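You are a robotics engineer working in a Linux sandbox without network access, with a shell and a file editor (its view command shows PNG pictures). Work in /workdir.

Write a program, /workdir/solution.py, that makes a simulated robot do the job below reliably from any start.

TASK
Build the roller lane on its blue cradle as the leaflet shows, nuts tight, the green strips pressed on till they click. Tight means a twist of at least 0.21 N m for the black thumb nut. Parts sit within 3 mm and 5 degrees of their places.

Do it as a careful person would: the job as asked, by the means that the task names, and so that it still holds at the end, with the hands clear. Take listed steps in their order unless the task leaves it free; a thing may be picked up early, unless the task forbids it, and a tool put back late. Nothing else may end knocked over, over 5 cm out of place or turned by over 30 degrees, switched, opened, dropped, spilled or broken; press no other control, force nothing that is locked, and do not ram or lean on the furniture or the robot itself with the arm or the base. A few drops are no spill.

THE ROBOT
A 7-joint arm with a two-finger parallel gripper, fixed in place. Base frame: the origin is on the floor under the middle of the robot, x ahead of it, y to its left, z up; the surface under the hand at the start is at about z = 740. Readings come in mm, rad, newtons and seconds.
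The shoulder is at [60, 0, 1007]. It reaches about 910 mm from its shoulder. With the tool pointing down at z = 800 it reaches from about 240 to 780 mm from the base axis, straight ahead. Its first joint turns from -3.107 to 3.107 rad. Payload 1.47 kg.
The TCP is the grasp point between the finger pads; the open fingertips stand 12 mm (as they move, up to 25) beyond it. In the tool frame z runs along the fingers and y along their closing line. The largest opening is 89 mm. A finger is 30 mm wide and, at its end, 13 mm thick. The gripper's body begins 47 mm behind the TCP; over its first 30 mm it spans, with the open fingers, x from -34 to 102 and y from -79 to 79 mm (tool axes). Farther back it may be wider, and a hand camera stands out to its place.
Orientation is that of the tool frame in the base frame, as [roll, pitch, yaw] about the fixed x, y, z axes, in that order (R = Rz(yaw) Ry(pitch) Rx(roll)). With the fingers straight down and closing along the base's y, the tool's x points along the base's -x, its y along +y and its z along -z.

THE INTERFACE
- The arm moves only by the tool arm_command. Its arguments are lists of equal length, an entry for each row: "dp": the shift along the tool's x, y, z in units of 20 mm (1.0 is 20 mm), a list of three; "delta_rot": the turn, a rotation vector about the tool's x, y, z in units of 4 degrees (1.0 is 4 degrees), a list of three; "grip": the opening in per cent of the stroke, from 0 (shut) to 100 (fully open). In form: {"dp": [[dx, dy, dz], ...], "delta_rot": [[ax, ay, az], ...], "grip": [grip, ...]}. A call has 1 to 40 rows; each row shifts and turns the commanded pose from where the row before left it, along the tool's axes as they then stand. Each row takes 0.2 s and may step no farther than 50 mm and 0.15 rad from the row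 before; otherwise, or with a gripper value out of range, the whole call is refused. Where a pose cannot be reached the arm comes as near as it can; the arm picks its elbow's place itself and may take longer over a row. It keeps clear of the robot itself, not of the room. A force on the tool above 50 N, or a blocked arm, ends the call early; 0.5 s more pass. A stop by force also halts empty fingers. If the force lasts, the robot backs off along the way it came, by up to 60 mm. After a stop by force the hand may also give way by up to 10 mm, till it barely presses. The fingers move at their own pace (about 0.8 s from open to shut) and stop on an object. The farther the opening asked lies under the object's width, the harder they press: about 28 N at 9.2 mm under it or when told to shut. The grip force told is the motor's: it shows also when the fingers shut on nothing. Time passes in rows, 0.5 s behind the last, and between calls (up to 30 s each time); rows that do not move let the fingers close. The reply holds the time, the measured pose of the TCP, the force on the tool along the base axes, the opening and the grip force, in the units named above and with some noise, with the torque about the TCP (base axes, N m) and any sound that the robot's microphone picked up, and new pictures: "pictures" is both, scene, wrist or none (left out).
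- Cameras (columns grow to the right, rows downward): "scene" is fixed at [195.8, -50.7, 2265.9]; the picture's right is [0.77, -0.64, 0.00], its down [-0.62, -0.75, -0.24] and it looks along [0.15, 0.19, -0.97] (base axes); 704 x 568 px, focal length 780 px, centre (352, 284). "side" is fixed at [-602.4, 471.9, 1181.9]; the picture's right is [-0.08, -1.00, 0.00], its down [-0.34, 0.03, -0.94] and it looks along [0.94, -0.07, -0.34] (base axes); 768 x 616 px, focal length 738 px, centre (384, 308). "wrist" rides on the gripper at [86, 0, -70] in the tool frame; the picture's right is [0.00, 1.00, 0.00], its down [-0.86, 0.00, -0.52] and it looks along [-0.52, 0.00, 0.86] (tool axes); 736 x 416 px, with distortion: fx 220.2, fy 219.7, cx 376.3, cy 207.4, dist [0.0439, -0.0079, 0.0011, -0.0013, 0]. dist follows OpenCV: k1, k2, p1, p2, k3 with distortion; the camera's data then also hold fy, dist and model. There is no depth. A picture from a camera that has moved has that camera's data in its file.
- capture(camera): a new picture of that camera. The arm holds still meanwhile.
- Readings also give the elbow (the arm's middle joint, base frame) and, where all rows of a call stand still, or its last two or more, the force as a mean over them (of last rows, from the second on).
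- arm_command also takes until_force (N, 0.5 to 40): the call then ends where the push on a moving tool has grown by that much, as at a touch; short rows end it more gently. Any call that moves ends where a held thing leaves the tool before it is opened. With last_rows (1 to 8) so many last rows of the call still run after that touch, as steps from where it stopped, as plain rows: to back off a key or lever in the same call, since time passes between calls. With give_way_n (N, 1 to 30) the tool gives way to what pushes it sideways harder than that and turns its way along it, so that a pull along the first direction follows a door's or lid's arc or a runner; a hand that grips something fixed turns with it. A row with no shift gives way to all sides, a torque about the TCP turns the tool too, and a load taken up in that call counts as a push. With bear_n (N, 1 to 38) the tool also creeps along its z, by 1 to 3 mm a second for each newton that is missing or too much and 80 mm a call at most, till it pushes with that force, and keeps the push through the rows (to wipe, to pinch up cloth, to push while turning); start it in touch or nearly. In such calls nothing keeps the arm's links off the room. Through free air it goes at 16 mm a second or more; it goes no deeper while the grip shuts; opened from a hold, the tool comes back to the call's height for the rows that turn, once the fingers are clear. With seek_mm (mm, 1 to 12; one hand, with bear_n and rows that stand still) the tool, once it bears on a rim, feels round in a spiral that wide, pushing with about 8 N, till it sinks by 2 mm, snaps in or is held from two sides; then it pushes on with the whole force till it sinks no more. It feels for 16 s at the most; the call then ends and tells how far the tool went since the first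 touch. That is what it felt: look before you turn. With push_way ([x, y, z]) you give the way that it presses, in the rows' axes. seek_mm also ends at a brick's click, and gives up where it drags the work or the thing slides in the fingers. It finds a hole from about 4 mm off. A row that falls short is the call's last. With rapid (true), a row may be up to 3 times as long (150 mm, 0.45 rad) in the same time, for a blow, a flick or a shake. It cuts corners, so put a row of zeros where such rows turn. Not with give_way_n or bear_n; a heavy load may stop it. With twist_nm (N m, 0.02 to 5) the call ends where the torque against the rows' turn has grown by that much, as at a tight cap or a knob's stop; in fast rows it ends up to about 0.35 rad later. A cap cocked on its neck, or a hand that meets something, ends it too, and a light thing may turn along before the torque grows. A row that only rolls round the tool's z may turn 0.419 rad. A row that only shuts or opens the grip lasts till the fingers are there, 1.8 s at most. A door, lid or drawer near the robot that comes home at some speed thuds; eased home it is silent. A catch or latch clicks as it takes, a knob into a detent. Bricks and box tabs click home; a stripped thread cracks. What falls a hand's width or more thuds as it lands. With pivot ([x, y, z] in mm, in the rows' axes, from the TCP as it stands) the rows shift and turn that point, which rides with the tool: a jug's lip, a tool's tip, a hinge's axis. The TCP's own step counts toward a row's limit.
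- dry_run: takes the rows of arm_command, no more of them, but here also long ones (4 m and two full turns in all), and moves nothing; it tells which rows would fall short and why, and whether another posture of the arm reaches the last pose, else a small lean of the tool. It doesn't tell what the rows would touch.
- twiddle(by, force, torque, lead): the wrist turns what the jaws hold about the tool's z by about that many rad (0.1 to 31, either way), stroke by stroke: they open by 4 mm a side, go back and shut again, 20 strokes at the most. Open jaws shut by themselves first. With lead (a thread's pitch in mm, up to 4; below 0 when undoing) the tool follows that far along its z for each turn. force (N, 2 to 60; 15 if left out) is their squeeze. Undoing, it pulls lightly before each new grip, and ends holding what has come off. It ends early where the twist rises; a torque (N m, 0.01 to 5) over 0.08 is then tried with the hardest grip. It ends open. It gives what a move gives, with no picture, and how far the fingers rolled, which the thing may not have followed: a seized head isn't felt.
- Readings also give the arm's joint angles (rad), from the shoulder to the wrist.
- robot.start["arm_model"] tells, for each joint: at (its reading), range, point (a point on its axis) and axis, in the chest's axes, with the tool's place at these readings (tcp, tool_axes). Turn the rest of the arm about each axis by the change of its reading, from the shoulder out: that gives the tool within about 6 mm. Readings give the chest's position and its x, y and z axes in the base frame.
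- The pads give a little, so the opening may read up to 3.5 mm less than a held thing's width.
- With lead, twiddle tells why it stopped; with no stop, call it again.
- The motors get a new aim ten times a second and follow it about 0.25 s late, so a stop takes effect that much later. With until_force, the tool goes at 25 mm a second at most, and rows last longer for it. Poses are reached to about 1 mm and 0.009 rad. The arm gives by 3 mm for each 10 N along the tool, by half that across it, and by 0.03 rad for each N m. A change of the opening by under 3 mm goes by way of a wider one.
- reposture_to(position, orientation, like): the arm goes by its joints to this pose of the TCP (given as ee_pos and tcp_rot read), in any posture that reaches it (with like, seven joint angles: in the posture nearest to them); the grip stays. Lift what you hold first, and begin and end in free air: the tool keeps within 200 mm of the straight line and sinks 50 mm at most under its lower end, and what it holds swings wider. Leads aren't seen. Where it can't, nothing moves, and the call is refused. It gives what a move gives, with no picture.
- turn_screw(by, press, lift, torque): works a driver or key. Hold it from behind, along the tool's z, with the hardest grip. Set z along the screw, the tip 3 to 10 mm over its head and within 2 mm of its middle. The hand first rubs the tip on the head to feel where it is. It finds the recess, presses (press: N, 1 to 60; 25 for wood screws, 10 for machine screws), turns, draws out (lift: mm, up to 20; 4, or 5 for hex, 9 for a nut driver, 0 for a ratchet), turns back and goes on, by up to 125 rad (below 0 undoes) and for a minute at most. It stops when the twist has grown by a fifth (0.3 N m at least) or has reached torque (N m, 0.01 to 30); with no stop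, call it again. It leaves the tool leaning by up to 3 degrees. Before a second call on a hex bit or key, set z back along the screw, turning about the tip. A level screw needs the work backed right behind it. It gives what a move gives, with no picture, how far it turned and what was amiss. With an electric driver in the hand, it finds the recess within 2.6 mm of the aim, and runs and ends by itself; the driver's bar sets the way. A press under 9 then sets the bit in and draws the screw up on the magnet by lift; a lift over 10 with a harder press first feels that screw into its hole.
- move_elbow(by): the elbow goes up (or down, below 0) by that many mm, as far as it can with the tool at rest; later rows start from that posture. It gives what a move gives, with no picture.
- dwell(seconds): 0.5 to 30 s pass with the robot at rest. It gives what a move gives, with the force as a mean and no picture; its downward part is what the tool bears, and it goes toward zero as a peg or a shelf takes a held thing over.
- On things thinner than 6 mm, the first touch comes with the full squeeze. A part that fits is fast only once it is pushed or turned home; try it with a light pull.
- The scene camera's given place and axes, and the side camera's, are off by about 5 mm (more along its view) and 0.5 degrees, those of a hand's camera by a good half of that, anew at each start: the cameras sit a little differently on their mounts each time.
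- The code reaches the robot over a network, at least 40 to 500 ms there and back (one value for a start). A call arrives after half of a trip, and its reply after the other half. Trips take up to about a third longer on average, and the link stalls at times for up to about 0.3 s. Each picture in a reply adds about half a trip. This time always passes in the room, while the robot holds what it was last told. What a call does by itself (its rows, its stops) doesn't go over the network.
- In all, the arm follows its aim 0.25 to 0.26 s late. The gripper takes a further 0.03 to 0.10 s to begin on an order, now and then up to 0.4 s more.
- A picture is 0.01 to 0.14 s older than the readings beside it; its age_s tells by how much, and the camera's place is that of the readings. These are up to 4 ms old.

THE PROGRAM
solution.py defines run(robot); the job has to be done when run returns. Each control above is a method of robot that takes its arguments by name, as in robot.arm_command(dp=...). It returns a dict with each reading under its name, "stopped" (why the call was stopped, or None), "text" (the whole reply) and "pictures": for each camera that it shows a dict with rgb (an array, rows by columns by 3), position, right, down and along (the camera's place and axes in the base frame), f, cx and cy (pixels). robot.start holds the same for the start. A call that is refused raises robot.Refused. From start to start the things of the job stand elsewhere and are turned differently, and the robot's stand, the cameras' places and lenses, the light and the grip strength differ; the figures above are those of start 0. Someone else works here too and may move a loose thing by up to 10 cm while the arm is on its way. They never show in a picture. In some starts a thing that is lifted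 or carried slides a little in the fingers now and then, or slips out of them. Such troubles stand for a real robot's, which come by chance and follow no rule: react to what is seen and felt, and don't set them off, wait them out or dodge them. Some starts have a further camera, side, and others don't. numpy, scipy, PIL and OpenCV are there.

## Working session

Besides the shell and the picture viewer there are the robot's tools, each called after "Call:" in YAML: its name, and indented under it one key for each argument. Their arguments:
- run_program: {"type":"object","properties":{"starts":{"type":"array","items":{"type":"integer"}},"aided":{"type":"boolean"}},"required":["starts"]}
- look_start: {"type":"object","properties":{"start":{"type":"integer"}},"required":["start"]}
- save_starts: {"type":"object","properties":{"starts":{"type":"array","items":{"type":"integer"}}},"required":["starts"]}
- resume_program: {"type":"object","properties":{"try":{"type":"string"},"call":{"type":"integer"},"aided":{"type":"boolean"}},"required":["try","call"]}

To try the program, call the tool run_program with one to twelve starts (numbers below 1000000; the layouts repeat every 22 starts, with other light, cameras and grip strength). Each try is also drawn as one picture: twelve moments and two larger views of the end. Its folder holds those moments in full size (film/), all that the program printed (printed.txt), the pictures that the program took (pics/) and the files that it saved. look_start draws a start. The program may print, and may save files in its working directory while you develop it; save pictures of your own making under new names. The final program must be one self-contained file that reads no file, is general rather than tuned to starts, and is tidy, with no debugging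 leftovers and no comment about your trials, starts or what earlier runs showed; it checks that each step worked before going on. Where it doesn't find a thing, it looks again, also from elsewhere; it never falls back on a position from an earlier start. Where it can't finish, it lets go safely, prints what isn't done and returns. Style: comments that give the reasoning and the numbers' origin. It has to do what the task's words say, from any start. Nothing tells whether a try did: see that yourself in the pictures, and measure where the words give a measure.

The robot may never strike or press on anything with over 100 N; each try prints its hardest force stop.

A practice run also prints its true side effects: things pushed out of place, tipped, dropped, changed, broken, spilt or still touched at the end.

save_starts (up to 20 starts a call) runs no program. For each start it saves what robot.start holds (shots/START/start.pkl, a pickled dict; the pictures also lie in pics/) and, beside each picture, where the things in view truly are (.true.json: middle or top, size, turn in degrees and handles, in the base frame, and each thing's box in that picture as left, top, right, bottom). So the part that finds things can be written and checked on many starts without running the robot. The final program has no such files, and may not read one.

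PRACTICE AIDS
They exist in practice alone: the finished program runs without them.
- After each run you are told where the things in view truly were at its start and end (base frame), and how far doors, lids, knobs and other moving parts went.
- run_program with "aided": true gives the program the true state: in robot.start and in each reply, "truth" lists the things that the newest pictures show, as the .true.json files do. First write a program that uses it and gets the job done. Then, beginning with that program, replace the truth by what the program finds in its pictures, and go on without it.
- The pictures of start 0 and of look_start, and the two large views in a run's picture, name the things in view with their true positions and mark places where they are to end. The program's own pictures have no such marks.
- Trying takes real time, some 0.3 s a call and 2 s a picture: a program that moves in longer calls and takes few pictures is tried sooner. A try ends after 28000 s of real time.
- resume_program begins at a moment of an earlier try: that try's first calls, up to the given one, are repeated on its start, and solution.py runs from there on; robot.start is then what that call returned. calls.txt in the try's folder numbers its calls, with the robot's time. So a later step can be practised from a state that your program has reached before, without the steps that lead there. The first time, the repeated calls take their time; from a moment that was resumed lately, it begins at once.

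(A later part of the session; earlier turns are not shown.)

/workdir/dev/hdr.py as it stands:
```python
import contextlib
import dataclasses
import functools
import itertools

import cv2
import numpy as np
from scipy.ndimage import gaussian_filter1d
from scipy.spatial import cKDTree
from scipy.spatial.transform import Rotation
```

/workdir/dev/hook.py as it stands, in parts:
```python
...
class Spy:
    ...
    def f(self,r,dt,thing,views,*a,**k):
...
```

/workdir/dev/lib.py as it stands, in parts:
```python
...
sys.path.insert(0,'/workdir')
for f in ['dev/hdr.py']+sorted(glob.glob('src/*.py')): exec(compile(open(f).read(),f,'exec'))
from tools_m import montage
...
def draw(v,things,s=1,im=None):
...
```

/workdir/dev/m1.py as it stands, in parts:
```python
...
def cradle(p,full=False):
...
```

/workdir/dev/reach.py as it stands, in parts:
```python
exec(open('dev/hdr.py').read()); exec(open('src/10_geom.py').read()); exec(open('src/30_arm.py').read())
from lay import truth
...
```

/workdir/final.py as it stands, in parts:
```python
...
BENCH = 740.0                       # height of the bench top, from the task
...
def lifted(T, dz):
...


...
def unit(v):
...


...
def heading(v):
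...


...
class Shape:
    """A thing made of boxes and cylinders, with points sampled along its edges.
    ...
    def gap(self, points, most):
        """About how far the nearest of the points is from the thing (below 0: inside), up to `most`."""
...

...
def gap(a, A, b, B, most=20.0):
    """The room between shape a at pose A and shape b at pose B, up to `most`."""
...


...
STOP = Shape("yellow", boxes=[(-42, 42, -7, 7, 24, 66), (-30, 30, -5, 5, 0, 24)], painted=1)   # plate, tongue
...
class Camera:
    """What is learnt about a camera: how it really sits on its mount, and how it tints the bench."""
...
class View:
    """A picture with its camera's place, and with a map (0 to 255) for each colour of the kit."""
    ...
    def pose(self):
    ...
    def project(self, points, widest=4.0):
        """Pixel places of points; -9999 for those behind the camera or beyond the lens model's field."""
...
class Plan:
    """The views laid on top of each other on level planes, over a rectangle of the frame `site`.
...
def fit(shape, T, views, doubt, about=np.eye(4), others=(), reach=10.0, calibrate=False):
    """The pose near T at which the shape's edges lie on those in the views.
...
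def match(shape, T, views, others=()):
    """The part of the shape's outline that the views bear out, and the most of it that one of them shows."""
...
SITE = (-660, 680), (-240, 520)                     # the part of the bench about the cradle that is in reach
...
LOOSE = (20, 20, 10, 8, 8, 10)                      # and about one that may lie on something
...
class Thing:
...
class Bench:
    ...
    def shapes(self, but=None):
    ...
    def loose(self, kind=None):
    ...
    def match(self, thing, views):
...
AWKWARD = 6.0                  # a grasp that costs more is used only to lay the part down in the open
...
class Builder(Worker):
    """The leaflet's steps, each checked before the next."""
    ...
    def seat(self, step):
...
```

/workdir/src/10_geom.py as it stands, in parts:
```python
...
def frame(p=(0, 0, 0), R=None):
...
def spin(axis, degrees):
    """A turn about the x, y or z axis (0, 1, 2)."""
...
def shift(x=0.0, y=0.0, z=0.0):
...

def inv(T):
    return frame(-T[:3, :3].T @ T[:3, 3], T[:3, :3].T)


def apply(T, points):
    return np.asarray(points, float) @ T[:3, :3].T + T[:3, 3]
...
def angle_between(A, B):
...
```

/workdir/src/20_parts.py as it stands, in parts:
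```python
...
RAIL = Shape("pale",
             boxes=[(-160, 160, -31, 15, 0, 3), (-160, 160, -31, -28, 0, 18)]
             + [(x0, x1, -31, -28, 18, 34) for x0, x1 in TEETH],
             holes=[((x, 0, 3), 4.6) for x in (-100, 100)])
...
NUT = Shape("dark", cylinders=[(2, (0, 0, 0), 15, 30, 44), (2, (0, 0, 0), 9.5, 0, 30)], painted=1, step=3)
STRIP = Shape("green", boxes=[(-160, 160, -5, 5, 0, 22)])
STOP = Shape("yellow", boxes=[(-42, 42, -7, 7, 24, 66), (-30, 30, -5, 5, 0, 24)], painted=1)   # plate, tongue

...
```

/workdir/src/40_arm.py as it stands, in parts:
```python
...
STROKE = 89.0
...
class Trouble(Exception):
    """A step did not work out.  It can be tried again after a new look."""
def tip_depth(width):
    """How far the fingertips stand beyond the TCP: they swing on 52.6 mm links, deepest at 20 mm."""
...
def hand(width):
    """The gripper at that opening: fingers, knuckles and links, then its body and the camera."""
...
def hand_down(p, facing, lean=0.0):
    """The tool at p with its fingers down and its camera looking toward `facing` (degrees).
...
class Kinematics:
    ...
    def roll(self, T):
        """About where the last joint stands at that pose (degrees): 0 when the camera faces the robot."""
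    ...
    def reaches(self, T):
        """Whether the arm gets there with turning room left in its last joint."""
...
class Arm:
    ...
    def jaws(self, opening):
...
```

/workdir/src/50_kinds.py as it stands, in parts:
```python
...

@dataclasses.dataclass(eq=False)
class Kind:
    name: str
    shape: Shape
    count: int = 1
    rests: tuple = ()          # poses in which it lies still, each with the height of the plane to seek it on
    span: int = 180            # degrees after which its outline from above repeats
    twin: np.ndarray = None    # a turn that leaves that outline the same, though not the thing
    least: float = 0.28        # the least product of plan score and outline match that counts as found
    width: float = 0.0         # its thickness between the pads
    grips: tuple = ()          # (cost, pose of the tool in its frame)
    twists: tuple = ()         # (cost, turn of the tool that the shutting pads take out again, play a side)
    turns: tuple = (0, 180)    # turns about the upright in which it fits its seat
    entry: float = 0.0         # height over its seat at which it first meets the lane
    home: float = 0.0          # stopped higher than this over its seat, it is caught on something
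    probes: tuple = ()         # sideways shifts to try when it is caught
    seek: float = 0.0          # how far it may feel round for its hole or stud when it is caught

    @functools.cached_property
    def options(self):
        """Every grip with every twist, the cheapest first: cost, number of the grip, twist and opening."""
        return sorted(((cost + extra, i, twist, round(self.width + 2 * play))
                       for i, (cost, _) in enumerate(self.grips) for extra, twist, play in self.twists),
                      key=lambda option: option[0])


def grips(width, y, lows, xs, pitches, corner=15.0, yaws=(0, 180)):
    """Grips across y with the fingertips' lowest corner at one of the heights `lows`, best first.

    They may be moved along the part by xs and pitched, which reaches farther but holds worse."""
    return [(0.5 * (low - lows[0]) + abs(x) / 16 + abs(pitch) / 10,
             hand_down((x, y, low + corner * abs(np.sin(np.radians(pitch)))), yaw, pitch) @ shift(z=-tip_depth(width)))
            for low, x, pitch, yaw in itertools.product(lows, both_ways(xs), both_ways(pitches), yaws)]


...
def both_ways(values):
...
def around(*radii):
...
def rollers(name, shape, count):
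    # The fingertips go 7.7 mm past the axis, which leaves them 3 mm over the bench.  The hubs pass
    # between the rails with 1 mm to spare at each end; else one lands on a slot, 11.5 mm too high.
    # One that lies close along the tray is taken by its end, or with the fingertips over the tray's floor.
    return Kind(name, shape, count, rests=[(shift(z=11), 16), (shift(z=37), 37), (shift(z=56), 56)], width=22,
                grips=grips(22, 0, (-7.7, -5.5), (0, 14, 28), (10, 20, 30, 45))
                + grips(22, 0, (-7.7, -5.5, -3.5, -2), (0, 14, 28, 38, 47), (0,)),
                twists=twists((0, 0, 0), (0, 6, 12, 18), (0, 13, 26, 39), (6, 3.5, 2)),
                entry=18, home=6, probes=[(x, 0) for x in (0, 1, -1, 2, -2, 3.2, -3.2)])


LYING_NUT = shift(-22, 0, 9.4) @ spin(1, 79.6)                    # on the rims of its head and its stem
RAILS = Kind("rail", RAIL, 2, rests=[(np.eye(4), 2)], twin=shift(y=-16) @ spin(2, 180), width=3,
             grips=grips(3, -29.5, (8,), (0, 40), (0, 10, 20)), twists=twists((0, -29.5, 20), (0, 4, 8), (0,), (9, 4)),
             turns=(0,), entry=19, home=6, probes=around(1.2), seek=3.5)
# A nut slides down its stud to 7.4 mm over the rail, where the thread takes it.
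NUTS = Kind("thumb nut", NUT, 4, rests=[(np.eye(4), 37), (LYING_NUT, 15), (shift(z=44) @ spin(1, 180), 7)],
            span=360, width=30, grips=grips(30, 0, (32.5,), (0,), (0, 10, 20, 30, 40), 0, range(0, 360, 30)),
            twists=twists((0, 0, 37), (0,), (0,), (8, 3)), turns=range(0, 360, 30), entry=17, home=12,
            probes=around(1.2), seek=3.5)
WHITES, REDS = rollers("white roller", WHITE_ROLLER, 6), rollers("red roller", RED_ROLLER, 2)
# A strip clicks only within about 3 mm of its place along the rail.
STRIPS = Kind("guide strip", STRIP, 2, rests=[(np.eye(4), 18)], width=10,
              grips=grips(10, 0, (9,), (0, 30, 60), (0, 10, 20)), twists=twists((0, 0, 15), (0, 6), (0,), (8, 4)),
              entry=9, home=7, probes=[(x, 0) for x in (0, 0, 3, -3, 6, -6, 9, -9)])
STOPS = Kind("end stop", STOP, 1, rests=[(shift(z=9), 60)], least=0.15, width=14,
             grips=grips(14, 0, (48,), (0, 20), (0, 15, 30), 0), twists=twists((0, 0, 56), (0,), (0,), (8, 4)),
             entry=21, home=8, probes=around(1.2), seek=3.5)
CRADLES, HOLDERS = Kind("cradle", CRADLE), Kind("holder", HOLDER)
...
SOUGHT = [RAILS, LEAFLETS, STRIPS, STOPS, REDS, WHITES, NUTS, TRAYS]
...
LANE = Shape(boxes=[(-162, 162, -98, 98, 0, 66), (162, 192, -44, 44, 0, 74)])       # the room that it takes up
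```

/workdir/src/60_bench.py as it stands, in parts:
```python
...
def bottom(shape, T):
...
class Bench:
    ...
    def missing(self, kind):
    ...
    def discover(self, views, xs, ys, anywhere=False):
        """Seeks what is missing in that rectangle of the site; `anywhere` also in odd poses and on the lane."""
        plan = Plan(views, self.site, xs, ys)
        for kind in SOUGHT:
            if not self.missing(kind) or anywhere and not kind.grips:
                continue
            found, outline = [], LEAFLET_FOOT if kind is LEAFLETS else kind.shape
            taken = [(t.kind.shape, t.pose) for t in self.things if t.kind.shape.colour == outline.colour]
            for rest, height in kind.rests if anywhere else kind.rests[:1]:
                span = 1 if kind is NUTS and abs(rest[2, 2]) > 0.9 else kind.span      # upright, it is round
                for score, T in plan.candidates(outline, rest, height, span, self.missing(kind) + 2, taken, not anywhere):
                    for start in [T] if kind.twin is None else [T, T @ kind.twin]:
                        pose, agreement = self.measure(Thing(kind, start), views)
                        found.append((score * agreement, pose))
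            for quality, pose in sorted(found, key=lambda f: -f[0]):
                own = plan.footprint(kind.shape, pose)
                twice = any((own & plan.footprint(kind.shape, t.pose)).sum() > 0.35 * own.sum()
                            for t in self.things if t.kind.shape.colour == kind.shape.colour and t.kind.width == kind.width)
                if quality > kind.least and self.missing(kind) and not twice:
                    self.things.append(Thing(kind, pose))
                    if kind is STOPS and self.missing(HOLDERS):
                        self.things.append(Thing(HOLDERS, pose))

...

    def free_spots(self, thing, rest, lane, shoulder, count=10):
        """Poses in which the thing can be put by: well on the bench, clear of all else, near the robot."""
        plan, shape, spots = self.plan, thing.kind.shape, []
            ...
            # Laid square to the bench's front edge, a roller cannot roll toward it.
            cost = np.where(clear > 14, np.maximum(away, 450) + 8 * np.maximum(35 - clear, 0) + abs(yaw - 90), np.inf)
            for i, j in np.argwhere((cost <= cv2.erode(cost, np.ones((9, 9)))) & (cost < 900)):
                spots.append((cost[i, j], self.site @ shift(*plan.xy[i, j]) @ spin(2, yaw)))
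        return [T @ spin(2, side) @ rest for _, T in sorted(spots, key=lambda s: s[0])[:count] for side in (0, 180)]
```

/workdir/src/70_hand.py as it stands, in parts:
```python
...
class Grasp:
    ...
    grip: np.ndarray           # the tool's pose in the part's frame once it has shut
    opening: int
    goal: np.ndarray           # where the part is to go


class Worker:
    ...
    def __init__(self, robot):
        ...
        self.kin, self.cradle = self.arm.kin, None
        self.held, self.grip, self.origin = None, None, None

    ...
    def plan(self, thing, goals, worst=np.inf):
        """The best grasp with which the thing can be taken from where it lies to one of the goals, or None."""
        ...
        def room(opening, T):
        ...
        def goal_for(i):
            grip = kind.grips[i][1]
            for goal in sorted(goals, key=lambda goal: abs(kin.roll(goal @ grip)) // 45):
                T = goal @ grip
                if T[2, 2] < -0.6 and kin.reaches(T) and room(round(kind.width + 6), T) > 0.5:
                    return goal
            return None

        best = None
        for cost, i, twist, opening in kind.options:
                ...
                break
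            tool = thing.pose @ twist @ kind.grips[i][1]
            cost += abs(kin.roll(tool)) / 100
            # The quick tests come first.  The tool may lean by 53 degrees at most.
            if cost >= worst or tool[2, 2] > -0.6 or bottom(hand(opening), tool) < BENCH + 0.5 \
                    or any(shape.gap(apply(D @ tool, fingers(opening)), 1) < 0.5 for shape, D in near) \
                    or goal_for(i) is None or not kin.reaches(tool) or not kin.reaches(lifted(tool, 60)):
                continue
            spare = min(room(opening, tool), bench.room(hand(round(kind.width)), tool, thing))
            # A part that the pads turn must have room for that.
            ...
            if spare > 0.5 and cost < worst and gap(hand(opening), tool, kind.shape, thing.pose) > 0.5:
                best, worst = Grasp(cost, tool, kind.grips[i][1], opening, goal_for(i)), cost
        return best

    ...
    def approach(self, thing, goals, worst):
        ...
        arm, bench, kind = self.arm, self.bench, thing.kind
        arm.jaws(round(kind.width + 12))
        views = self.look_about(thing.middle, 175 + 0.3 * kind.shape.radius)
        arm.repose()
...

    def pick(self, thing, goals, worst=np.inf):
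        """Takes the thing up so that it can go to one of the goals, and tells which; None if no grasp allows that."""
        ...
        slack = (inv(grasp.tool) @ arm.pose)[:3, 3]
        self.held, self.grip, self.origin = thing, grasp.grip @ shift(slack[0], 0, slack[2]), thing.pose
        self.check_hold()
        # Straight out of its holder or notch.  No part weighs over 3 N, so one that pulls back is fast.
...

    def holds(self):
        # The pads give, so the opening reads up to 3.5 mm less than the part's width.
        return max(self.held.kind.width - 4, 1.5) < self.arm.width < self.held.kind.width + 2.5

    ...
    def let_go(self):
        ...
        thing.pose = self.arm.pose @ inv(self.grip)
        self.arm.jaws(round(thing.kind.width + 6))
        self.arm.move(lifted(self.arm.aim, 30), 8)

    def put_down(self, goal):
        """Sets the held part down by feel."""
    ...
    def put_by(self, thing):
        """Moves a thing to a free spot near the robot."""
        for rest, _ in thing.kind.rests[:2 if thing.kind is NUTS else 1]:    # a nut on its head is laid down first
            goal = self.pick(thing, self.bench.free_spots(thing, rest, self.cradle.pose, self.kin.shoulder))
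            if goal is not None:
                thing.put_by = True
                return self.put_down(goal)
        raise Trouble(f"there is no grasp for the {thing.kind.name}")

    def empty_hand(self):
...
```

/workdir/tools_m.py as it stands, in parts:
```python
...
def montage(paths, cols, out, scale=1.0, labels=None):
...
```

```bash
cd /workdir && export OMP_NUM_THREADS=1 OPENBLAS_NUM_THREADS=1 && cp -r src bak/src_b && python3 - <<'E'
import re
p='src/10_geom.py'; s=open(p).read()
s=s.replace('''def inv(T):
    return frame(-T[:3, :3].T @ T[:3, 3], T[:3, :3].T)


''','')
open(p,'w').write(s)
p='dev/hdr.py'; s=open(p).read()
s=s.replace("import numpy as np\n","import numpy as np\nfrom numpy.linalg import inv\n")
open(p,'w').write(s)
E
cat >> dev/lib.py <<'E'
OFFS={'cradle':shift(x=37,z=17.5),'rail':shift(y=-8,z=17),'guide strip':shift(z=11),'end stop':spin(2,90)@shift(z=33),'thumb nut':shift(z=22)}
KINDS={k.name:k for k in SOUGHT+[CRADLES,HOLDERS]}
class Run:
    """a finished try: views by capture number (1-based), states by call"""
    def __init__(s,name):
        s.d='runs/'+name; s.meta=pickle.load(open(s.d+'/meta.pkl','rb')); s.cam=Camera()
        s.files=sorted(glob.glob(s.d+'/pics/*_wrist.png'),key=lambda f:int(f.split('/')[-1].split('_')[0]))[-len(s.meta):]
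        try: c=pickle.load(open(s.d+'/cal.pkl','rb')); s.cam.mount,s.cam.votes=c['mount'],c['votes']
        except Exception: pass
    def view(s,k):
        m=s.meta[k-1]; v=View(dict(m['pic'],rgb=cv2.imread(s.files[k-1])[...,::-1].copy()),s.cam,(hand(round(m['w'])),frame(m['p'],m['R']))); v.truth=m['truth']; v.tool=frame(m['p'],m['R']); return v
    def builder(s,call):
        d=pickle.load(open(f'{s.d}/state_{call}.pkl','rb'))
        class R: pass
        r=R(); r.start=pickle.load(open('shots/0/start.pkl','rb')); r.start['arm_model']=d['model']; w=Builder(r); b=w.bench
        b.things=[Thing(KINDS[n],*q) for n,*q in d['things']]; w.parts=[None if i is None else b.things[i] for i in d['parts']]
        b.site,b.inland=d['site'],d['inland']; b.plan=Plan([],b.site,*SITE,cell=5.0); w.cradle=b.things[0]; w.camera=s.cam; return w
def true_pose(v,kind,near):
    c=[t for t in v.truth if kind.name.split()[-1] in t['name']]
    if not c: return None
    t=min(c,key=lambda t:np.linalg.norm(t['centre']-near[:3,3])); off=OFFS.get(kind.name,np.eye(4))
    return min((frame(t['centre'])@spin(2,t['yaw']+a)@inv(off) for a in (0,180)),key=lambda T:angle_between(T,near))
def crop(v,things,p,s=4,half=70):
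    im=draw(v,things,s); u=v.project(np.array([p]))[0]*s; im=cv2.copyMakeBorder(im,*[half*s]*4,cv2.BORDER_CONSTANT); x,y=int(np.clip(u[0],0,736*s)),int(np.clip(u[1],0,416*s))
    return im[y:y+2*half*s,x:x+2*half*s]
E
cat > dev/v5.py <<'E'
exec(open('dev/lib.py').read())
r=Run('016_start0'); w=r.builder(794); st=w.bench.loose(STOPS)[0]; ims=[]
for k in (163,164,165,168,169,170):
    v=r.view(k); T=true_pose(v,STOPS,st.pose if k<166 else w.seat(16)); print(T[:3,3]); ims.append(crop(v,[(STOP,T)],apply(T,(0,0,40)),3,75))
montage(ims,3,'tmp/a.png')
E
python3 dev/v5.py
```

```text
[584. 134. 749.]
[584. 134. 749.]
[584. 134. 749.]
[482. 135. 748.]
[482. 135. 748.]
[482. 135. 748.]
```

View /workdir/tmp/a.png

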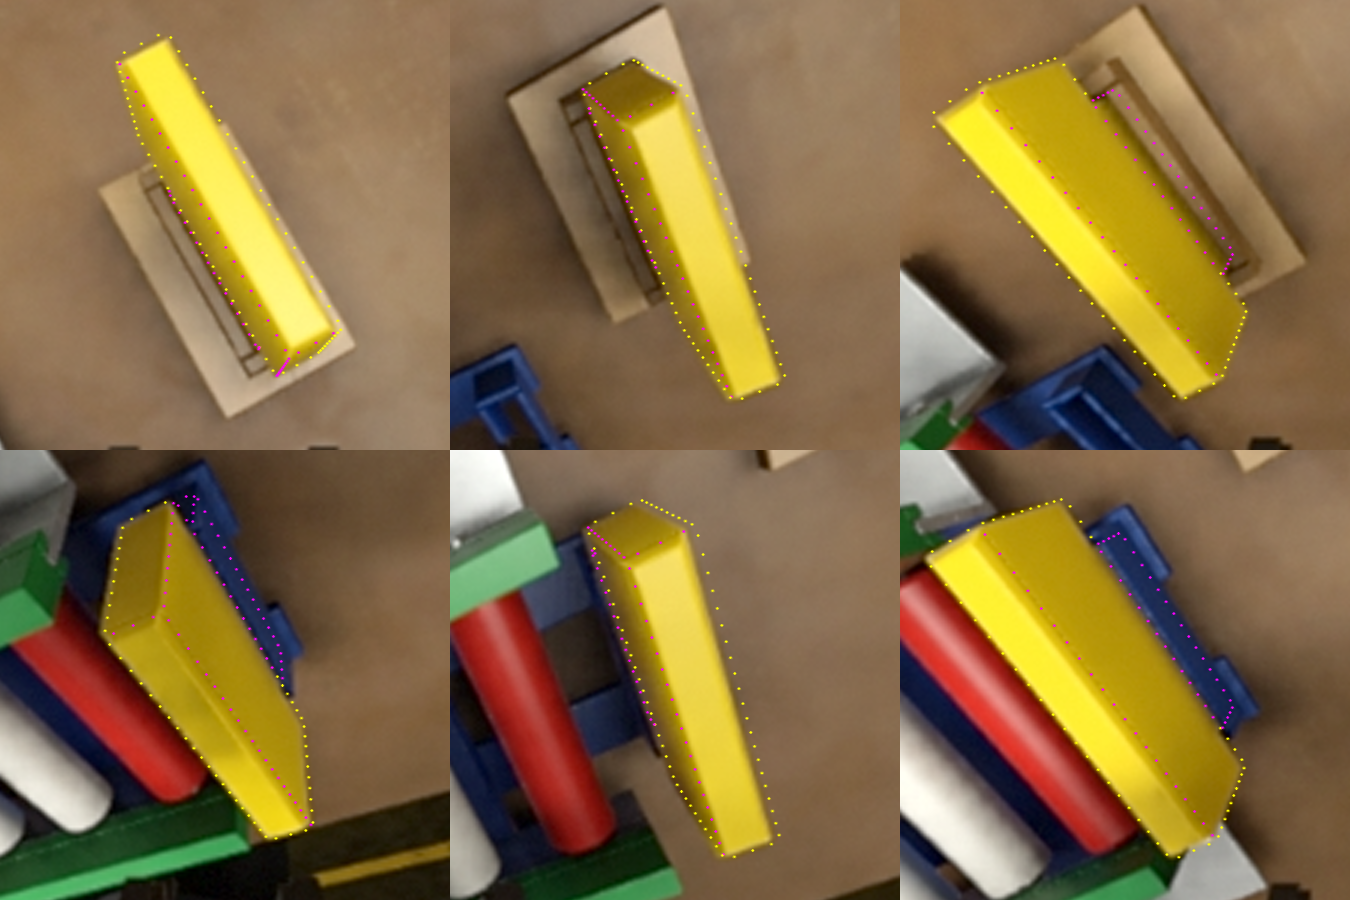

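```bash
cd /workdir && export OMP_NUM_THREADS=1 OPENBLAS_NUM_THREADS=1 && cat > dev/v6.py <<'E'
exec(open('dev/lib.py').read())
cases=[]
for name,call,k0,k1 in (('016_start0',794,163,168),('016_start5',887,171,176),('016_start6',782,157,162),('016_start12',836,158,163)):
    r=Run(name); w=r.builder(call); st=w.bench.loose(STOPS)[0]
    for k,near in ((k0,st.pose),(k1,w.seat(16))):
        V=[r.view(k+i) for i in range(3)]; cases.append((w,st,V,true_pose(V[0],STOPS,near)))
for hx,hy,z0,z1 in ((42,7,24,66),(41.4,6.4,24.6,65.4),(41.2,6.2,24,65.2),(41.2,6.2,23,65.2),(41,6,24,65),(41.5,6.2,22,65.3)):
    S=Shape("yellow", boxes=[(-hx,hx,-hy,hy,z0,z1), (-30, 30, -5, 5, 0, z0)], painted=1); E=[]
    for w,st,V,T in cases:
        o=w.bench.shapes(st); F=fit(S,T,V,LOOSE,others=o); E.append(np.r_[(inv(T)@F@shift(z=33))[:3,3]-(0,0,33),match(S,F,V,o)[0]])
    print(hx,hy,z0,z1,np.array(E)[:,2],np.array(E)[:,3].mean().round(2),np.abs(np.array(E)[:,:2]).mean(0))
E
python3 dev/v6.py
```

```text
42 7 24 66 [-3.14 -2.14 -2.79 -1.58 -2.48 -2.14 -1.82 -1.26] 0.72 [0.53 0.54]
41.4 6.4 24.6 65.4 [-1.23 -0.14 -0.94  0.36 -0.63 -0.27 -0.31  0.52] 0.8 [0.55 0.68]
41.2 6.2 24 65.2 [-0.68  0.61 -0.28  1.11  0.05  0.44  0.79  1.22] 0.8 [0.72 0.71]
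41.2 6.2 23 65.2 [-0.64  0.58 -0.24  1.09  0.05  0.41  0.67  1.31] 0.8 [0.67 0.54]
41 6 24 65 [0.01 1.28 0.27 1.88 0.66 1.07 1.37 2.04] 0.82 [0.85 1.12]
41.5 6.2 22 65.3 [-0.74  0.43 -0.46  1.05 -0.06  0.19  0.62  1.37] 0.79 [0.63 0.5 ]
```

```bash
cd /workdir && python3 - <<'E'
def sub(p,a,b,n=1):
    s=open(p).read(); assert s.count(a)>=1,(p,a); 
    if n==1: assert s.count(a)==1,(p,a,s.count(a))
    open(p,'w').write(s.replace(a,b))
sub('src/20_parts.py','''STOP = Shape("yellow", boxes=[(-42, 42, -7, 7, 24, 66), (-30, 30, -5, 5, 0, 24)], painted=1)   # plate, tongue''',
'''# The stop is a plate of 84 x 14 x 42 on a tongue.  Its rounded edges take 0.7 mm off its outline.
STOP = Shape("yellow", boxes=[(-41.3, 41.3, -6.3, 6.3, 24, 65.3), (-30, 30, -5, 5, 0, 24)])''')
p='src/50_kinds.py'
sub(p,'''    width: float = 0.0         # its thickness between the pads
    grips: tuple = ()          # (cost, pose of the tool in its frame)
''','''    grips: tuple = ()          # (cost, pose of the tool in its frame, its thickness between the pads)
''')
sub(p,'''        return sorted(((cost + extra, i, twist, round(self.width + 2 * play))
                       for i, (cost, _) in enumerate(self.grips) for extra, twist, play in self.twists),''',
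'''        return sorted(((cost + extra, i, twist, round(min(width + 2 * play, STROKE)))
                       for i, (cost, _, width) in enumerate(self.grips) for extra, twist, play in self.twists),''')
sub(p,'''def grips(width, y, lows, xs, pitches, corner=15.0, yaws=(0, 180)):
    """Grips across y with the fingertips' lowest corner at one of the heights `lows`, best first.

    They may be moved along the part by xs and pitched, which reaches farther but holds worse."""
    return [(0.5 * (low - lows[0]) + abs(x) / 16 + abs(pitch) / 10,
             hand_down((x, y, low + corner * abs(np.sin(np.radians(pitch)))), yaw, pitch) @ shift(z=-tip_depth(width)))
            for low, x, pitch, yaw in itertools.product(lows, both_ways(xs), both_ways(pitches), yaws)]
''','''def grips(width, about, lows, xs, pitches, corner=15.0, yaws=(0, 180), extra=0.0):
    """Grips across y of the part's frame `about`, with the fingertips' lowest corner at the heights `lows`.

    They may be moved along the part by xs and pitched, which reaches farther but holds worse."""
    return [(extra + 0.5 * (low - lows[0]) + abs(x) / 16 + abs(pitch) / 10,
             about @ hand_down((x, 0, low + corner * abs(np.sin(np.radians(pitch)))), yaw, pitch)
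             @ shift(z=-tip_depth(width)), width)
            for low, x, pitch, yaw in itertools.product(lows, both_ways(xs), both_ways(pitches), yaws)]
''')
sub(p,'''    return Kind(name, shape, count, rests=[(shift(z=11), 16), (shift(z=37), 37), (shift(z=56), 56)], width=22,
                grips=grips(22, 0, (-7.7, -5.5), (0, 14, 28), (10, 20, 30, 45))
                + grips(22, 0, (-7.7, -5.5, -3.5, -2), (0, 14, 28, 38, 47), (0,)),
                twists=twists((0, 0, 0), (0, 6, 12, 18), (0, 13, 26, 39), (6, 3.5, 2)),''',
'''    return Kind(name, shape, count, rests=[(shift(z=11), 16), (shift(z=37), 37), (shift(z=56), 56)],
                grips=grips(22, shift(), (-7.7, -5.5), (0, 14, 28), (10, 20, 30, 45))
                + grips(22, shift(), (-9,), (10, 24), (55,))
                + grips(22, shift(), (-7.7, -5.5, -3.5, -2), (0, 14, 28, 38, 47), (0,)),
                twists=twists((0, 0, 0), (0, 6, 12, 18), (0, 13, 26, 39, 50), (6, 3.5, 2)),''')
sub(p,'''LYING_NUT = shift(-22, 0, 9.4) @ spin(1, 79.6)                    # on the rims of its head and its stem
RAILS = Kind("rail", RAIL, 2, rests=[(np.eye(4), 2)], twin=shift(y=-16) @ spin(2, 180), width=3,
             grips=grips(3, -29.5, (8,), (0, 40), (0, 10, 20)), twists=twists((0, -29.5, 20), (0, 4, 8), (0,), (9, 4)),''',
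'''# How parts lie that have fallen over.  Taken with the tool leaning one way, and set down with it
# leaning the other way, they are upright again.
LYING_NUT = shift(-14.4, 0, 0) @ shift(-22, 0, 9.4) @ spin(1, 79.6)           # on the rims of its head and its stem
UPTURNED_NUT = shift(z=44) @ spin(1, 180)
LYING_STOP = shift(-45, 0, 7) @ spin(1, 90) @ spin(2, 90)

RAILS = Kind("rail", RAIL, 2, rests=[(np.eye(4), 2)], twin=shift(y=-16) @ spin(2, 180),
             grips=grips(3, shift(y=-29.5), (8,), (0, 40), (0, 10, 20)),
             twists=twists((0, -29.5, 20), (0, 4, 8), (0,), (9, 4)),''')
sub(p,"shift(-14.4, 0, 0) @ shift(-22, 0, 9.4)","shift(-36.4, 0, 9.4)")
sub(p,'''NUTS = Kind("thumb nut", NUT, 4, rests=[(np.eye(4), 37), (LYING_NUT, 15), (shift(z=44) @ spin(1, 180), 7)],
            span=360, width=30, grips=grips(30, 0, (32.5,), (0,), (0, 10, 20, 30, 40), 0, range(0, 360, 30)),
''','''NUTS = Kind("thumb nut", NUT, 4, rests=[(np.eye(4), 37), (LYING_NUT, 15), (UPTURNED_NUT, 7)], span=360,
            grips=grips(30, shift(), (32.5,), (0,), (0, 10, 20, 30, 40), 0, range(0, 360, 30))
            + grips(30, inv(LYING_NUT), (5,), (0,), (0, 20), extra=3)
            + grips(19, inv(UPTURNED_NUT), (15.5,), (0,), (50,), extra=3),
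''')
sub(p,'''rests=[(np.eye(4), 18)], width=10,
              grips=grips(10, 0, (9,), (0, 30, 60), (0, 10, 20)), twists=twists((0, 0, 15), (0, 6), (0,), (8, 4)),''',
'''rests=[(np.eye(4), 18)],
              grips=grips(10, shift(), (9,), (0, 30, 60), (0, 10, 20)), twists=twists((0, 0, 15), (0, 6), (0,), (8, 4)),''')
sub(p,'''rests=[(shift(z=9), 60)], least=0.15, width=14,
             grips=grips(14, 0, (48,), (0, 20), (0, 15, 30), 0), twists=twists((0, 0, 56), (0,), (0,), (8, 4)),
             entry=21, home=8, probes=around(1.2), seek=3.5)''','''rests=[(shift(z=9), 60), (LYING_STOP, 10)], span=360, least=0.15,
             grips=grips(14, shift(), (48,), (0, 20), (0, 15, 30), 0)
             + grips(84, inv(LYING_STOP), (1.5,), (0,), (0, 40, 50), extra=3),
             twists=twists((0, 0, 56), (0,), (0,), (8, 4)), entry=21, home=8, probes=around(1.2), seek=3.5)''')
p='src/60_bench.py'
sub(p,"if t.kind.shape.colour == kind.shape.colour and t.kind.width == kind.width)","if t.kind is kind)")
sub(p,'''                    if kind is STOPS and self.missing(HOLDERS):
                        self.things.append(Thing(HOLDERS, pose))''','''                    if kind is STOPS and pose[2, 2] > 0.99 and gap(STOP, pose, LANE, self.things[0].pose) > 0:
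                        self.things = [t for t in self.things if t.kind is not HOLDERS] + [Thing(HOLDERS, pose)]''')
p='src/70_hand.py'
sub(p,'''    opening: int
    goal''','''    width: int                 # of the part between the pads
    opening: int
    goal''')
sub(p,"self.held, self.grip, self.origin = None, None, None","self.held, self.grip, self.width, self.origin = None, None, None, None")
sub(p,'''            grip = kind.grips[i][1]
''','''            _, grip, width = kind.grips[i]
''')
sub(p,"if T[2, 2] < -0.6 and kin.reaches(T) and room(round(kind.width + 6), T) > 0.5:","if T[2, 2] < FLATTEST and kin.reaches(T) and room(min(width + 6, STROKE), T) > 0.5:")
sub(p,'''            tool = thing.pose @ twist @ kind.grips[i][1]
            cost += abs(kin.roll(tool)) / 100
            # The quick tests come first.  The tool may lean by 53 degrees at most.
            if cost >= worst or tool[2, 2] > -0.6 or bottom(hand(opening), tool) < BENCH + 0.5 \\
''','''            _, grip, width = kind.grips[i]
            tool = thing.pose @ twist @ grip
            cost += abs(kin.roll(tool)) / 100
            # The quick tests come first.
            if cost >= worst or tool[2, 2] > FLATTEST or bottom(hand(opening), tool) < BENCH + 0.5 \\
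''')
sub(p,"bench.room(hand(round(kind.width)), tool, thing))","bench.room(hand(width), tool, thing))")
sub(p,"Grasp(cost, tool, kind.grips[i][1], opening, goal_for(i))","Grasp(cost, tool, grip, width, opening, goal_for(i))")
sub(p,"        arm.jaws(round(kind.width + 12))\n","        arm.jaws(kind.grips[0][2] + 12)\n")
sub(p,'''        self.held, self.grip, self.origin = thing, grasp.grip @ shift(slack[0], 0, slack[2]), thing.pose
''','''        self.held, self.width, self.origin = thing, grasp.width, thing.pose
        self.grip = grasp.grip @ shift(slack[0], 0, slack[2])
''')
sub(p,"return max(self.held.kind.width - 4, 1.5) < self.arm.width < self.held.kind.width + 2.5","return max(self.width - 4, 1.5) < self.arm.width < self.width + 2.5")
sub(p,"self.arm.jaws(round(thing.kind.width + 6))","self.arm.jaws(min(self.width + 6, STROKE))")
sub(p,'''        """Moves a thing to a free spot near the robot."""
        for rest, _ in thing.kind.rests[:2 if thing.kind is NUTS else 1]:    # a nut on its head is laid down first
            goal = self.pick(thing, self.bench.free_spots(thing, rest, self.cradle.pose, self.kin.shoulder))
            if goal is not None:
                thing.put_by = True
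                return self.put_down(goal)
        raise Trouble(f"there is no grasp for the {thing.kind.name}")
''','''        """Moves a thing to a free spot near the robot; one that has fallen over, upright if that can be done."""
        kind, shoulder = thing.kind, self.kin.shoulder
        for rest in {NUTS: [np.eye(4), LYING_NUT], STOPS: [LYING_STOP]}.get(kind, [kind.rests[0][0]]):
            # Lying with its top toward the robot, it can be set upright next.
            spots = [T for T in self.bench.free_spots(thing, rest, self.cradle.pose, shoulder)
                     if rest[2, 2] > 0.9 or T[:2, 2] @ unit(shoulder[:2] - T[:2, 3]) > 0.3]
            goal = self.pick(thing, spots)
            if goal is not None:
                thing.put_by = True
                return self.put_down(goal)
        raise Trouble(f"there is no grasp for the {kind.name}")
''')
sub(p,'''@dataclasses.dataclass
class Grasp:''','''FLATTEST = -np.cos(np.radians(59))                  # leaning more, the gripper's body would touch the bench


@dataclasses.dataclass
class Grasp:''')
E
cat > dev/p3.py <<'E'
exec(open('dev/lib.py').read())
def show(w,t,g):
    if g is None: return print('   None')
    D=inv(t.pose)@g.tool; print('   tip',apply(D,[0,0,tip_depth(g.width)]),'dir',D[:3,2],'y',D[:3,1],'w',g.width,g.opening,f'cost {g.cost:.1f} lean {np.degrees(np.arccos(-g.tool[2,2])):.0f}/{np.degrees(np.arccos(-(g.goal@g.grip)[2,2])):.0f}')
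r=Run('016_start4'); w=r.builder(715); t=w.bench.loose(REDS)[0]; P=t.pose.copy(); u=unit((P[:3,3]-w.kin.shoulder)*(1,1,0))
for d in (0,10,20):
  for yaw in (0,30,-30):
    t.pose=frame(u*d)@P@spin(2,yaw); t0=time.time(); g=w.plan(t,w.bench.free_spots(t,shift(z=11),w.cradle.pose,w.kin.shoulder)); print(d,yaw,round(np.linalg.norm((t.pose[:3,3]-w.kin.shoulder)[:2])),f'{time.time()-t0:.0f}s',end=''); show(w,t,g)
r=Run('016_start11'); w=r.builder(375); t=w.bench.loose(NUTS)[0]; p=t.middle
for rest in (LYING_NUT,UPTURNED_NUT):
  for yaw in range(0,360,90):
    t.pose=shift(p[0],p[1],BENCH)@spin(2,yaw)@rest; print('nut',yaw)
    show(w,t,w.plan(t,[w.seat(5)@spin(2,a) for a in NUTS.turns],AWKWARD))
    for R in (np.eye(4),LYING_NUT): show(w,t,w.plan(t,[T for T in w.bench.free_spots(t,R,w.cradle.pose,w.kin.shoulder) if R[2,2]>0.9 or T[:2,2]@unit(w.kin.shoulder[:2]-T[:2,3])>0.3]))
r=Run('016_start0'); w=r.builder(794); t=w.bench.loose(STOPS)[0]; p=apply(w.bench.site,(330,30,0))
for yaw in range(0,360,60):
    t.pose=shift(p[0],p[1],BENCH)@spin(2,yaw)@LYING_STOP; print('stop',yaw)
    show(w,t,w.plan(t,[w.seat(16)@spin(2,a) for a in STOPS.turns]))
    R=LYING_STOP; show(w,t,w.plan(t,[T for T in w.bench.free_spots(t,R,w.cradle.pose,w.kin.shoulder) if R[2,2]>0.9 or T[:2,2]@unit(w.kin.shoulder[:2]-T[:2,3])>0.3]))
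E
export OMP_NUM_THREADS=1 OPENBLAS_NUM_THREADS=1; python3 dev/p3.py
```

```text
0 0 850 13s   tip [  8.84 -10.86   1.99] dir [-0.25  0.44 -0.86] y [0.76 0.64 0.1 ] w 22 78 cost 20.3 lean 31/30
0 30 850 10s   None
0 -30 850 5s   tip [13.64 -3.15 -0.2 ] dir [-0.49  0.11 -0.87] y [0.22 0.97 0.  ] w 22 42 cost 10.5 lean 30/30
10 0 860 9s   tip [  8.84 -10.86   1.99] dir [-0.25  0.44 -0.86] y [0.76 0.64 0.1 ] w 22 78 cost 17.4 lean 31/30
10 30 860 11s   None
10 -30 860 9s   None
20 0 870 8s   None
20 30 870 8s   None
20 -30 870 8s   None
nut 0
   None
   None
   None
nut 90
   None
   None
   tip [10.9   0.   35.01] dir [ 0.98  0.   -0.18] y [0. 1. 0.] w 30 46 cost 5.3 lean 0/0
nut 180
   tip [-0.   0.  32.5] dir [ 0.5   0.   -0.87] y [-0.  1. -0.] w 30 46 cost 3.2 lean 50/30
   tip [-0.   0.  32.5] dir [ 0.5   0.   -0.87] y [-0.  1. -0.] w 30 46 cost 3.2 lean 50/30
   tip [-0.   0.  32.5] dir [ 0.5   0.   -0.87] y [-0.  1. -0.] w 30 46 cost 3.2 lean 50/50
nut 270
   tip [-0.   0.  32.5] dir [ 0.5   0.   -0.87] y [0. 1. 0.] w 30 46 cost 3.8 lean 50/30
   tip [-0.   0.  32.5] dir [ 0.5   0.   -0.87] y [0. 1. 0.] w 30 46 cost 3.8 lean 50/30
   tip [-0.   0.  32.5] dir [ 0.5   0.   -0.87] y [0. 1. 0.] w 30 46 cost 3.8 lean 50/50
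nut 0
   None
   None
   None
nut 90
   None
   None
   None
nut 180
   None
   None
   None
nut 270
   None
   None
   None
stop 0
   None
   tip [-0.  -5.5 45. ] dir [ 0. -1. -0.] y [-1. -0. -0.] w 84 89 cost 4.0 lean 0/0
stop 60
   None
   tip [ 0.    4.14 45.  ] dir [ 0.   -0.77  0.64] y [-1. -0. -0.] w 84 89 cost 8.6 lean 40/40
stop 120
   tip [ 0.    4.14 45.  ] dir [ 0.   -0.77 -0.64] y [1. 0. 0.] w 84 89 cost 8.7 lean 40/50
   tip [ 0.  -5.5 45. ] dir [ 0. -1. -0.] y [1. 0. 0.] w 84 89 cost 4.6 lean 0/0
stop 180
   tip [-0.    4.14 45.  ] dir [ 0.   -0.77 -0.64] y [1. 0. 0.] w 84 89 cost 8.9 lean 40/50
   tip [-0.  -5.5 45. ] dir [ 0. -1. -0.] y [1. 0. 0.] w 84 89 cost 4.0 lean 0/0
stop 240
   tip [ 0.    4.14 45.  ] dir [ 0.   -0.77 -0.64] y [1. 0. 0.] w 84 89 cost 8.6 lean 40/50
   tip [ 0.    4.14 45.  ] dir [ 0.   -0.77 -0.64] y [1. 0. 0.] w 84 89 cost 8.6 lean 40/40
stop 300
   tip [ 0.    4.14 45.  ] dir [ 0.   -0.77 -0.64] y [ 1.  0. -0.] w 84 89 cost 9.2 lean 40/50
   tip [ 0.  -5.5 45. ] dir [ 0. -1. -0.] y [-1. -0. -0.] w 84 89 cost 4.6 lean 0/0
```

```bash
cd /workdir && cat > dev/p4.py <<'E'
exec(open('dev/lib.py').read())
from collections import Counter
def why(w,t,goals,sel=lambda g:True):
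    kind,bench,kin=t.kind,w.bench,w.kin; c=Counter(); G={}
    def room(o,T): return min(bench.room(hand(o),lifted(T,dz),t) for dz in (0,12,30))
    for cost,i,tw,o in kind.options:
        _,grip,width=kind.grips[i]
        if not sel(grip): continue
        tool=t.pose@tw@grip
        if tool[2,2]>FLATTEST: c['flat']+=1; continue
        if bottom(hand(o),tool)<BENCH+.5: c['bench']+=1; continue
        if not kin.reaches(tool): c['reach']+=1; continue
        if not kin.reaches(lifted(tool,60)): c['reach60']+=1; continue
        if i not in G: G[i]=Counter('flat' if (g@grip)[2,2]>FLATTEST else 'reach' if not kin.reaches(g@grip) else 'room' if room(width+6,g@grip)<=.5 else 'ok' for g in goals)
        if not G[i]['ok']: c['goal '+str(dict(G[i]))]+=1; continue
        if min(room(o,tool),bench.room(hand(width),tool,t))<=.5: c['room']+=1; continue
        if gap(hand(o),tool,kind.shape,t.pose)<=.5: c['self']+=1; continue
        c['ok']+=1
    print(dict(c))
r=Run('016_start4'); w=r.builder(715); t=w.bench.loose(REDS)[0]; P=t.pose.copy(); u=unit((P[:3,3]-w.kin.shoulder)*(1,1,0))
S=w.bench.free_spots(t,shift(z=11),w.cradle.pose,w.kin.shoulder); print([(apply(inv(w.bench.site),T[:3,3]).round()[:2].tolist(),round(heading((inv(w.bench.site)@T)[:3,0]))) for T in S[::2]], apply(inv(w.bench.site),w.kin.shoulder))
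t.pose=frame(u*10)@P@spin(2,-30); why(w,t,S,lambda g:abs(g[0,2])>0.6)
t.pose=frame(u*0)@P@spin(2,30); why(w,t,S,lambda g:abs(g[0,2])>0.6)
r=Run('016_start11'); w=r.builder(375); t=w.bench.loose(NUTS)[0]; p=t.middle
for rest in (LYING_NUT,UPTURNED_NUT):
    t.pose=shift(p[0],p[1],BENCH)@rest; R=LYING_NUT
    why(w,t,[T for T in w.bench.free_spots(t,R,w.cradle.pose,w.kin.shoulder) if R[2,2]>0.9 or T[:2,2]@unit(w.kin.shoulder[:2]-T[:2,3])>0.3])
E
export OMP_NUM_THREADS=1 OPENBLAS_NUM_THREADS=1; python3 dev/p4.py
```

```text
[([240.0, -30.0], 90), ([245.0, -30.0], 90), ([250.0, -30.0], 90), ([255.0, -30.0], 90), ([260.0, -30.0], 90), ([265.0, -30.0], 90), ([270.0, -30.0], 90), ([275.0, -30.0], 90), ([280.0, -30.0], 90), ([285.0, -30.0], 90)] [ 227.   -327.16  267.21]
{"goal {'reach': 20}": 411, 'reach': 1558, 'bench': 8612, 'reach60': 3}
{'reach': 1847, 'bench': 8612, "goal {'reach': 20}": 125}
{'flat': 196, 'reach': 12, 'bench': 20, "goal {'reach': 10}": 8}
{'flat': 228, 'reach': 2, "goal {'flat': 10}": 2, 'bench': 4}
```

```bash
cd /workdir && cat > dev/ed.py <<'E'
def sub(p,a,b,n=1):
    p='/workdir/src/'+p if '/' not in p else p
    s=open(p).read(); assert s.count(a)>=1,(p,a)
    if n==1: assert s.count(a)==1,(p,a,s.count(a))
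    open(p,'w').write(s.replace(a,b))
E
python3 - <<'E'
exec(open('dev/ed.py').read())
p='50_kinds.py'
sub(p,'''            grips=grips(30, shift(), (32.5,), (0,), (0, 10, 20, 30, 40), 0, range(0, 360, 30))
''','''            grips=grips(30, shift(), (32.5,), (0,), (0, 10, 20, 30, 40), 0)
''')
sub(p,'''            twists=twists((0, 0, 37), (0,), (0,), (8, 3)), turns=range(0, 360, 30), entry=17, home=12,
            probes=around(1.2), seek=3.5)''','''            twists=[(k, spin(2, turn), play) for turn in ROUND for k, play in enumerate((8, 3))],
            turns=ROUND, entry=17, home=12, probes=around(1.2), seek=3.5)''')
sub(p,'''UPTURNED_NUT = shift(z=44) @ spin(1, 180)
''','''UPTURNED_NUT = shift(z=44) @ spin(1, 180)
''')
sub(p,'''
RAILS = Kind("rail"''','''ROUND = range(0, 360, 30)

RAILS = Kind("rail"''')
sub(p,"def grips(width, about, lows, xs, pitches, corner=15.0, yaws=(0, 180), extra=0.0):","def grips(width, about, lows, xs, pitches, corner=15.0, extra=0.0):")
sub(p,"both_ways(pitches), yaws)]","both_ways(pitches), (0, 180))]")
p='60_bench.py'
sub(p,"def free_spots(self, thing, rest, lane, shoulder, count=10):","def free_spots(self, thing, rest, lane, shoulder, count=30):")
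sub(p,'''            cost = np.where(clear > 14, np.maximum(away, 450) + 8 * np.maximum(35 - clear, 0) + abs(yaw - 90), np.inf)
            for i, j in np.argwhere((cost <= cv2.erode(cost, np.ones((9, 9)))) & (cost < 900)):
                spots.append((cost[i, j], self.site @ shift(*plan.xy[i, j]) @ spin(2, yaw)))
''','''            cost = np.abs(away - 470) + 8 * np.maximum(35 - clear, 0) + abs(yaw - 90)
            cost[(clear < 15) | (away > 700)] = np.inf
            while np.isfinite(cost.min()):
                xy = plan.xy[np.unravel_index(cost.argmin(), cost.shape)]
                spots.append((cost.min(), self.site @ shift(*xy) @ spin(2, yaw)))
                cost[np.linalg.norm(plan.xy - xy, axis=2) < 80] = np.inf
''')
p='70_hand.py'
sub(p,'''            for goal in sorted(goals, key=lambda goal: abs(kin.roll(goal @ grip)) // 45):
                T = goal @ grip
''','''            # The goals come best first, but one that spares the last joint a quarter turn moves up by 20.
            for k in sorted(range(len(goals)), key=lambda k: k + 10 * (abs(kin.roll(goals[k] @ grip)) // 45)):
                T = goals[k] @ grip
''')
sub(p,'''                    return goal
            return None

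        best = None''','''                    return goals[k]
            return None

        best = None''')
E
export OMP_NUM_THREADS=1 OPENBLAS_NUM_THREADS=1; python3 dev/p3.py
```

```text
0 0 850 6s   tip [0.   0.   2.91] dir [-0.64  0.31 -0.71] y [ 0.44  0.9  -0.  ] w 22 52 cost 14.0 lean 45/45
0 30 850 8s   tip [-9.81 10.04  5.  ] dir [-0.34  0.64 -0.69] y [0.75 0.63 0.21] w 22 78 cost 22.0 lean 46/45
0 -30 850 2s   tip [-14.     0.     2.91] dir [-0.71  0.   -0.71] y [-0.  1.  0.] w 22 34 cost 5.7 lean 45/45
10 0 860 5s   tip [-0.23 -0.48  5.08] dir [-0.6   0.38 -0.7 ] y [0.44 0.89 0.1 ] w 22 52 cost 12.3 lean 45/45
10 30 860 8s   tip [-0.81 -0.68  5.  ] dir [-0.34  0.64 -0.69] y [0.75 0.63 0.21] w 22 78 cost 21.2 lean 46/45
10 -30 860 2s   tip [0.   0.   2.91] dir [-0.71  0.   -0.71] y [-0.  1.  0.] w 22 34 cost 4.8 lean 45/45
20 0 870 5s   tip [0.   0.   2.91] dir [-0.55  0.44 -0.71] y [0.63 0.78 0.  ] w 22 65 cost 12.5 lean 45/45
20 30 870 7s   None
20 -30 870 2s   tip [14.    0.    2.91] dir [-0.71  0.   -0.71] y [-0.  1.  0.] w 22 34 cost 5.7 lean 45/45
nut 0
   None
   None
   tip [10.9   0.   35.01] dir [ 0.98  0.   -0.18] y [-0. -1. -0.] w 30 46 cost 4.4 lean 0/0
nut 90
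   None
   None
   tip [10.9   0.   35.01] dir [ 0.98  0.   -0.18] y [-0. -1. -0.] w 30 46 cost 5.0 lean 0/0
nut 180
   tip [-0.   0.  32.5] dir [ 0.5   0.   -0.87] y [-0.  1. -0.] w 30 46 cost 3.2 lean 50/30
   tip [-0.   0.  32.5] dir [ 0.5   0.   -0.87] y [-0.  1. -0.] w 30 46 cost 3.2 lean 50/30
   tip [-0.   0.  32.5] dir [ 0.5   0.   -0.87] y [-0.  1. -0.] w 30 46 cost 3.2 lean 50/50
nut 270
   tip [-0.   0.  32.5] dir [ 0.5   0.   -0.87] y [0. 1. 0.] w 30 46 cost 3.8 lean 50/30
   tip [-0.   0.  32.5] dir [ 0.5   0.   -0.87] y [0. 1. 0.] w 30 46 cost 3.8 lean 50/30
   tip [-0.   0.  32.5] dir [ 0.5   0.   -0.87] y [0. 1. 0.] w 30 46 cost 3.8 lean 50/50
nut 0
   None
   None
   None
nut 90
   None
   None
   None
nut 180
   None
   None
   None
nut 270
   None
   None
   None
stop 0
   None
   tip [-0.  -5.5 45. ] dir [ 0. -1. -0.] y [-1. -0. -0.] w 84 89 cost 4.0 lean 0/0
stop 60
   None
   tip [ 0.    4.14 45.  ] dir [ 0.   -0.77  0.64] y [-1. -0. -0.] w 84 89 cost 8.6 lean 40/40
stop 120
   tip [ 0.    4.14 45.  ] dir [ 0.   -0.77 -0.64] y [1. 0. 0.] w 84 89 cost 8.7 lean 40/50
   tip [ 0.  -5.5 45. ] dir [ 0. -1. -0.] y [1. 0. 0.] w 84 89 cost 4.6 lean 0/0
stop 180
   tip [-0.    4.14 45.  ] dir [ 0.   -0.77 -0.64] y [1. 0. 0.] w 84 89 cost 8.9 lean 40/50
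   tip [-0.  -5.5 45. ] dir [ 0. -1. -0.] y [1. 0. 0.] w 84 89 cost 4.0 lean 0/0
stop 240
   tip [ 0.    4.14 45.  ] dir [ 0.   -0.77 -0.64] y [1. 0. 0.] w 84 89 cost 8.6 lean 40/50
   tip [ 0.    4.14 45.  ] dir [ 0.   -0.77 -0.64] y [1. 0. 0.] w 84 89 cost 8.6 lean 40/40
stop 300
   tip [ 0.    4.14 45.  ] dir [ 0.   -0.77 -0.64] y [ 1.  0. -0.] w 84 89 cost 9.2 lean 40/50
   tip [ 0.  -5.5 45. ] dir [ 0. -1. -0.] y [-1. -0. -0.] w 84 89 cost 4.6 lean 0/0
```

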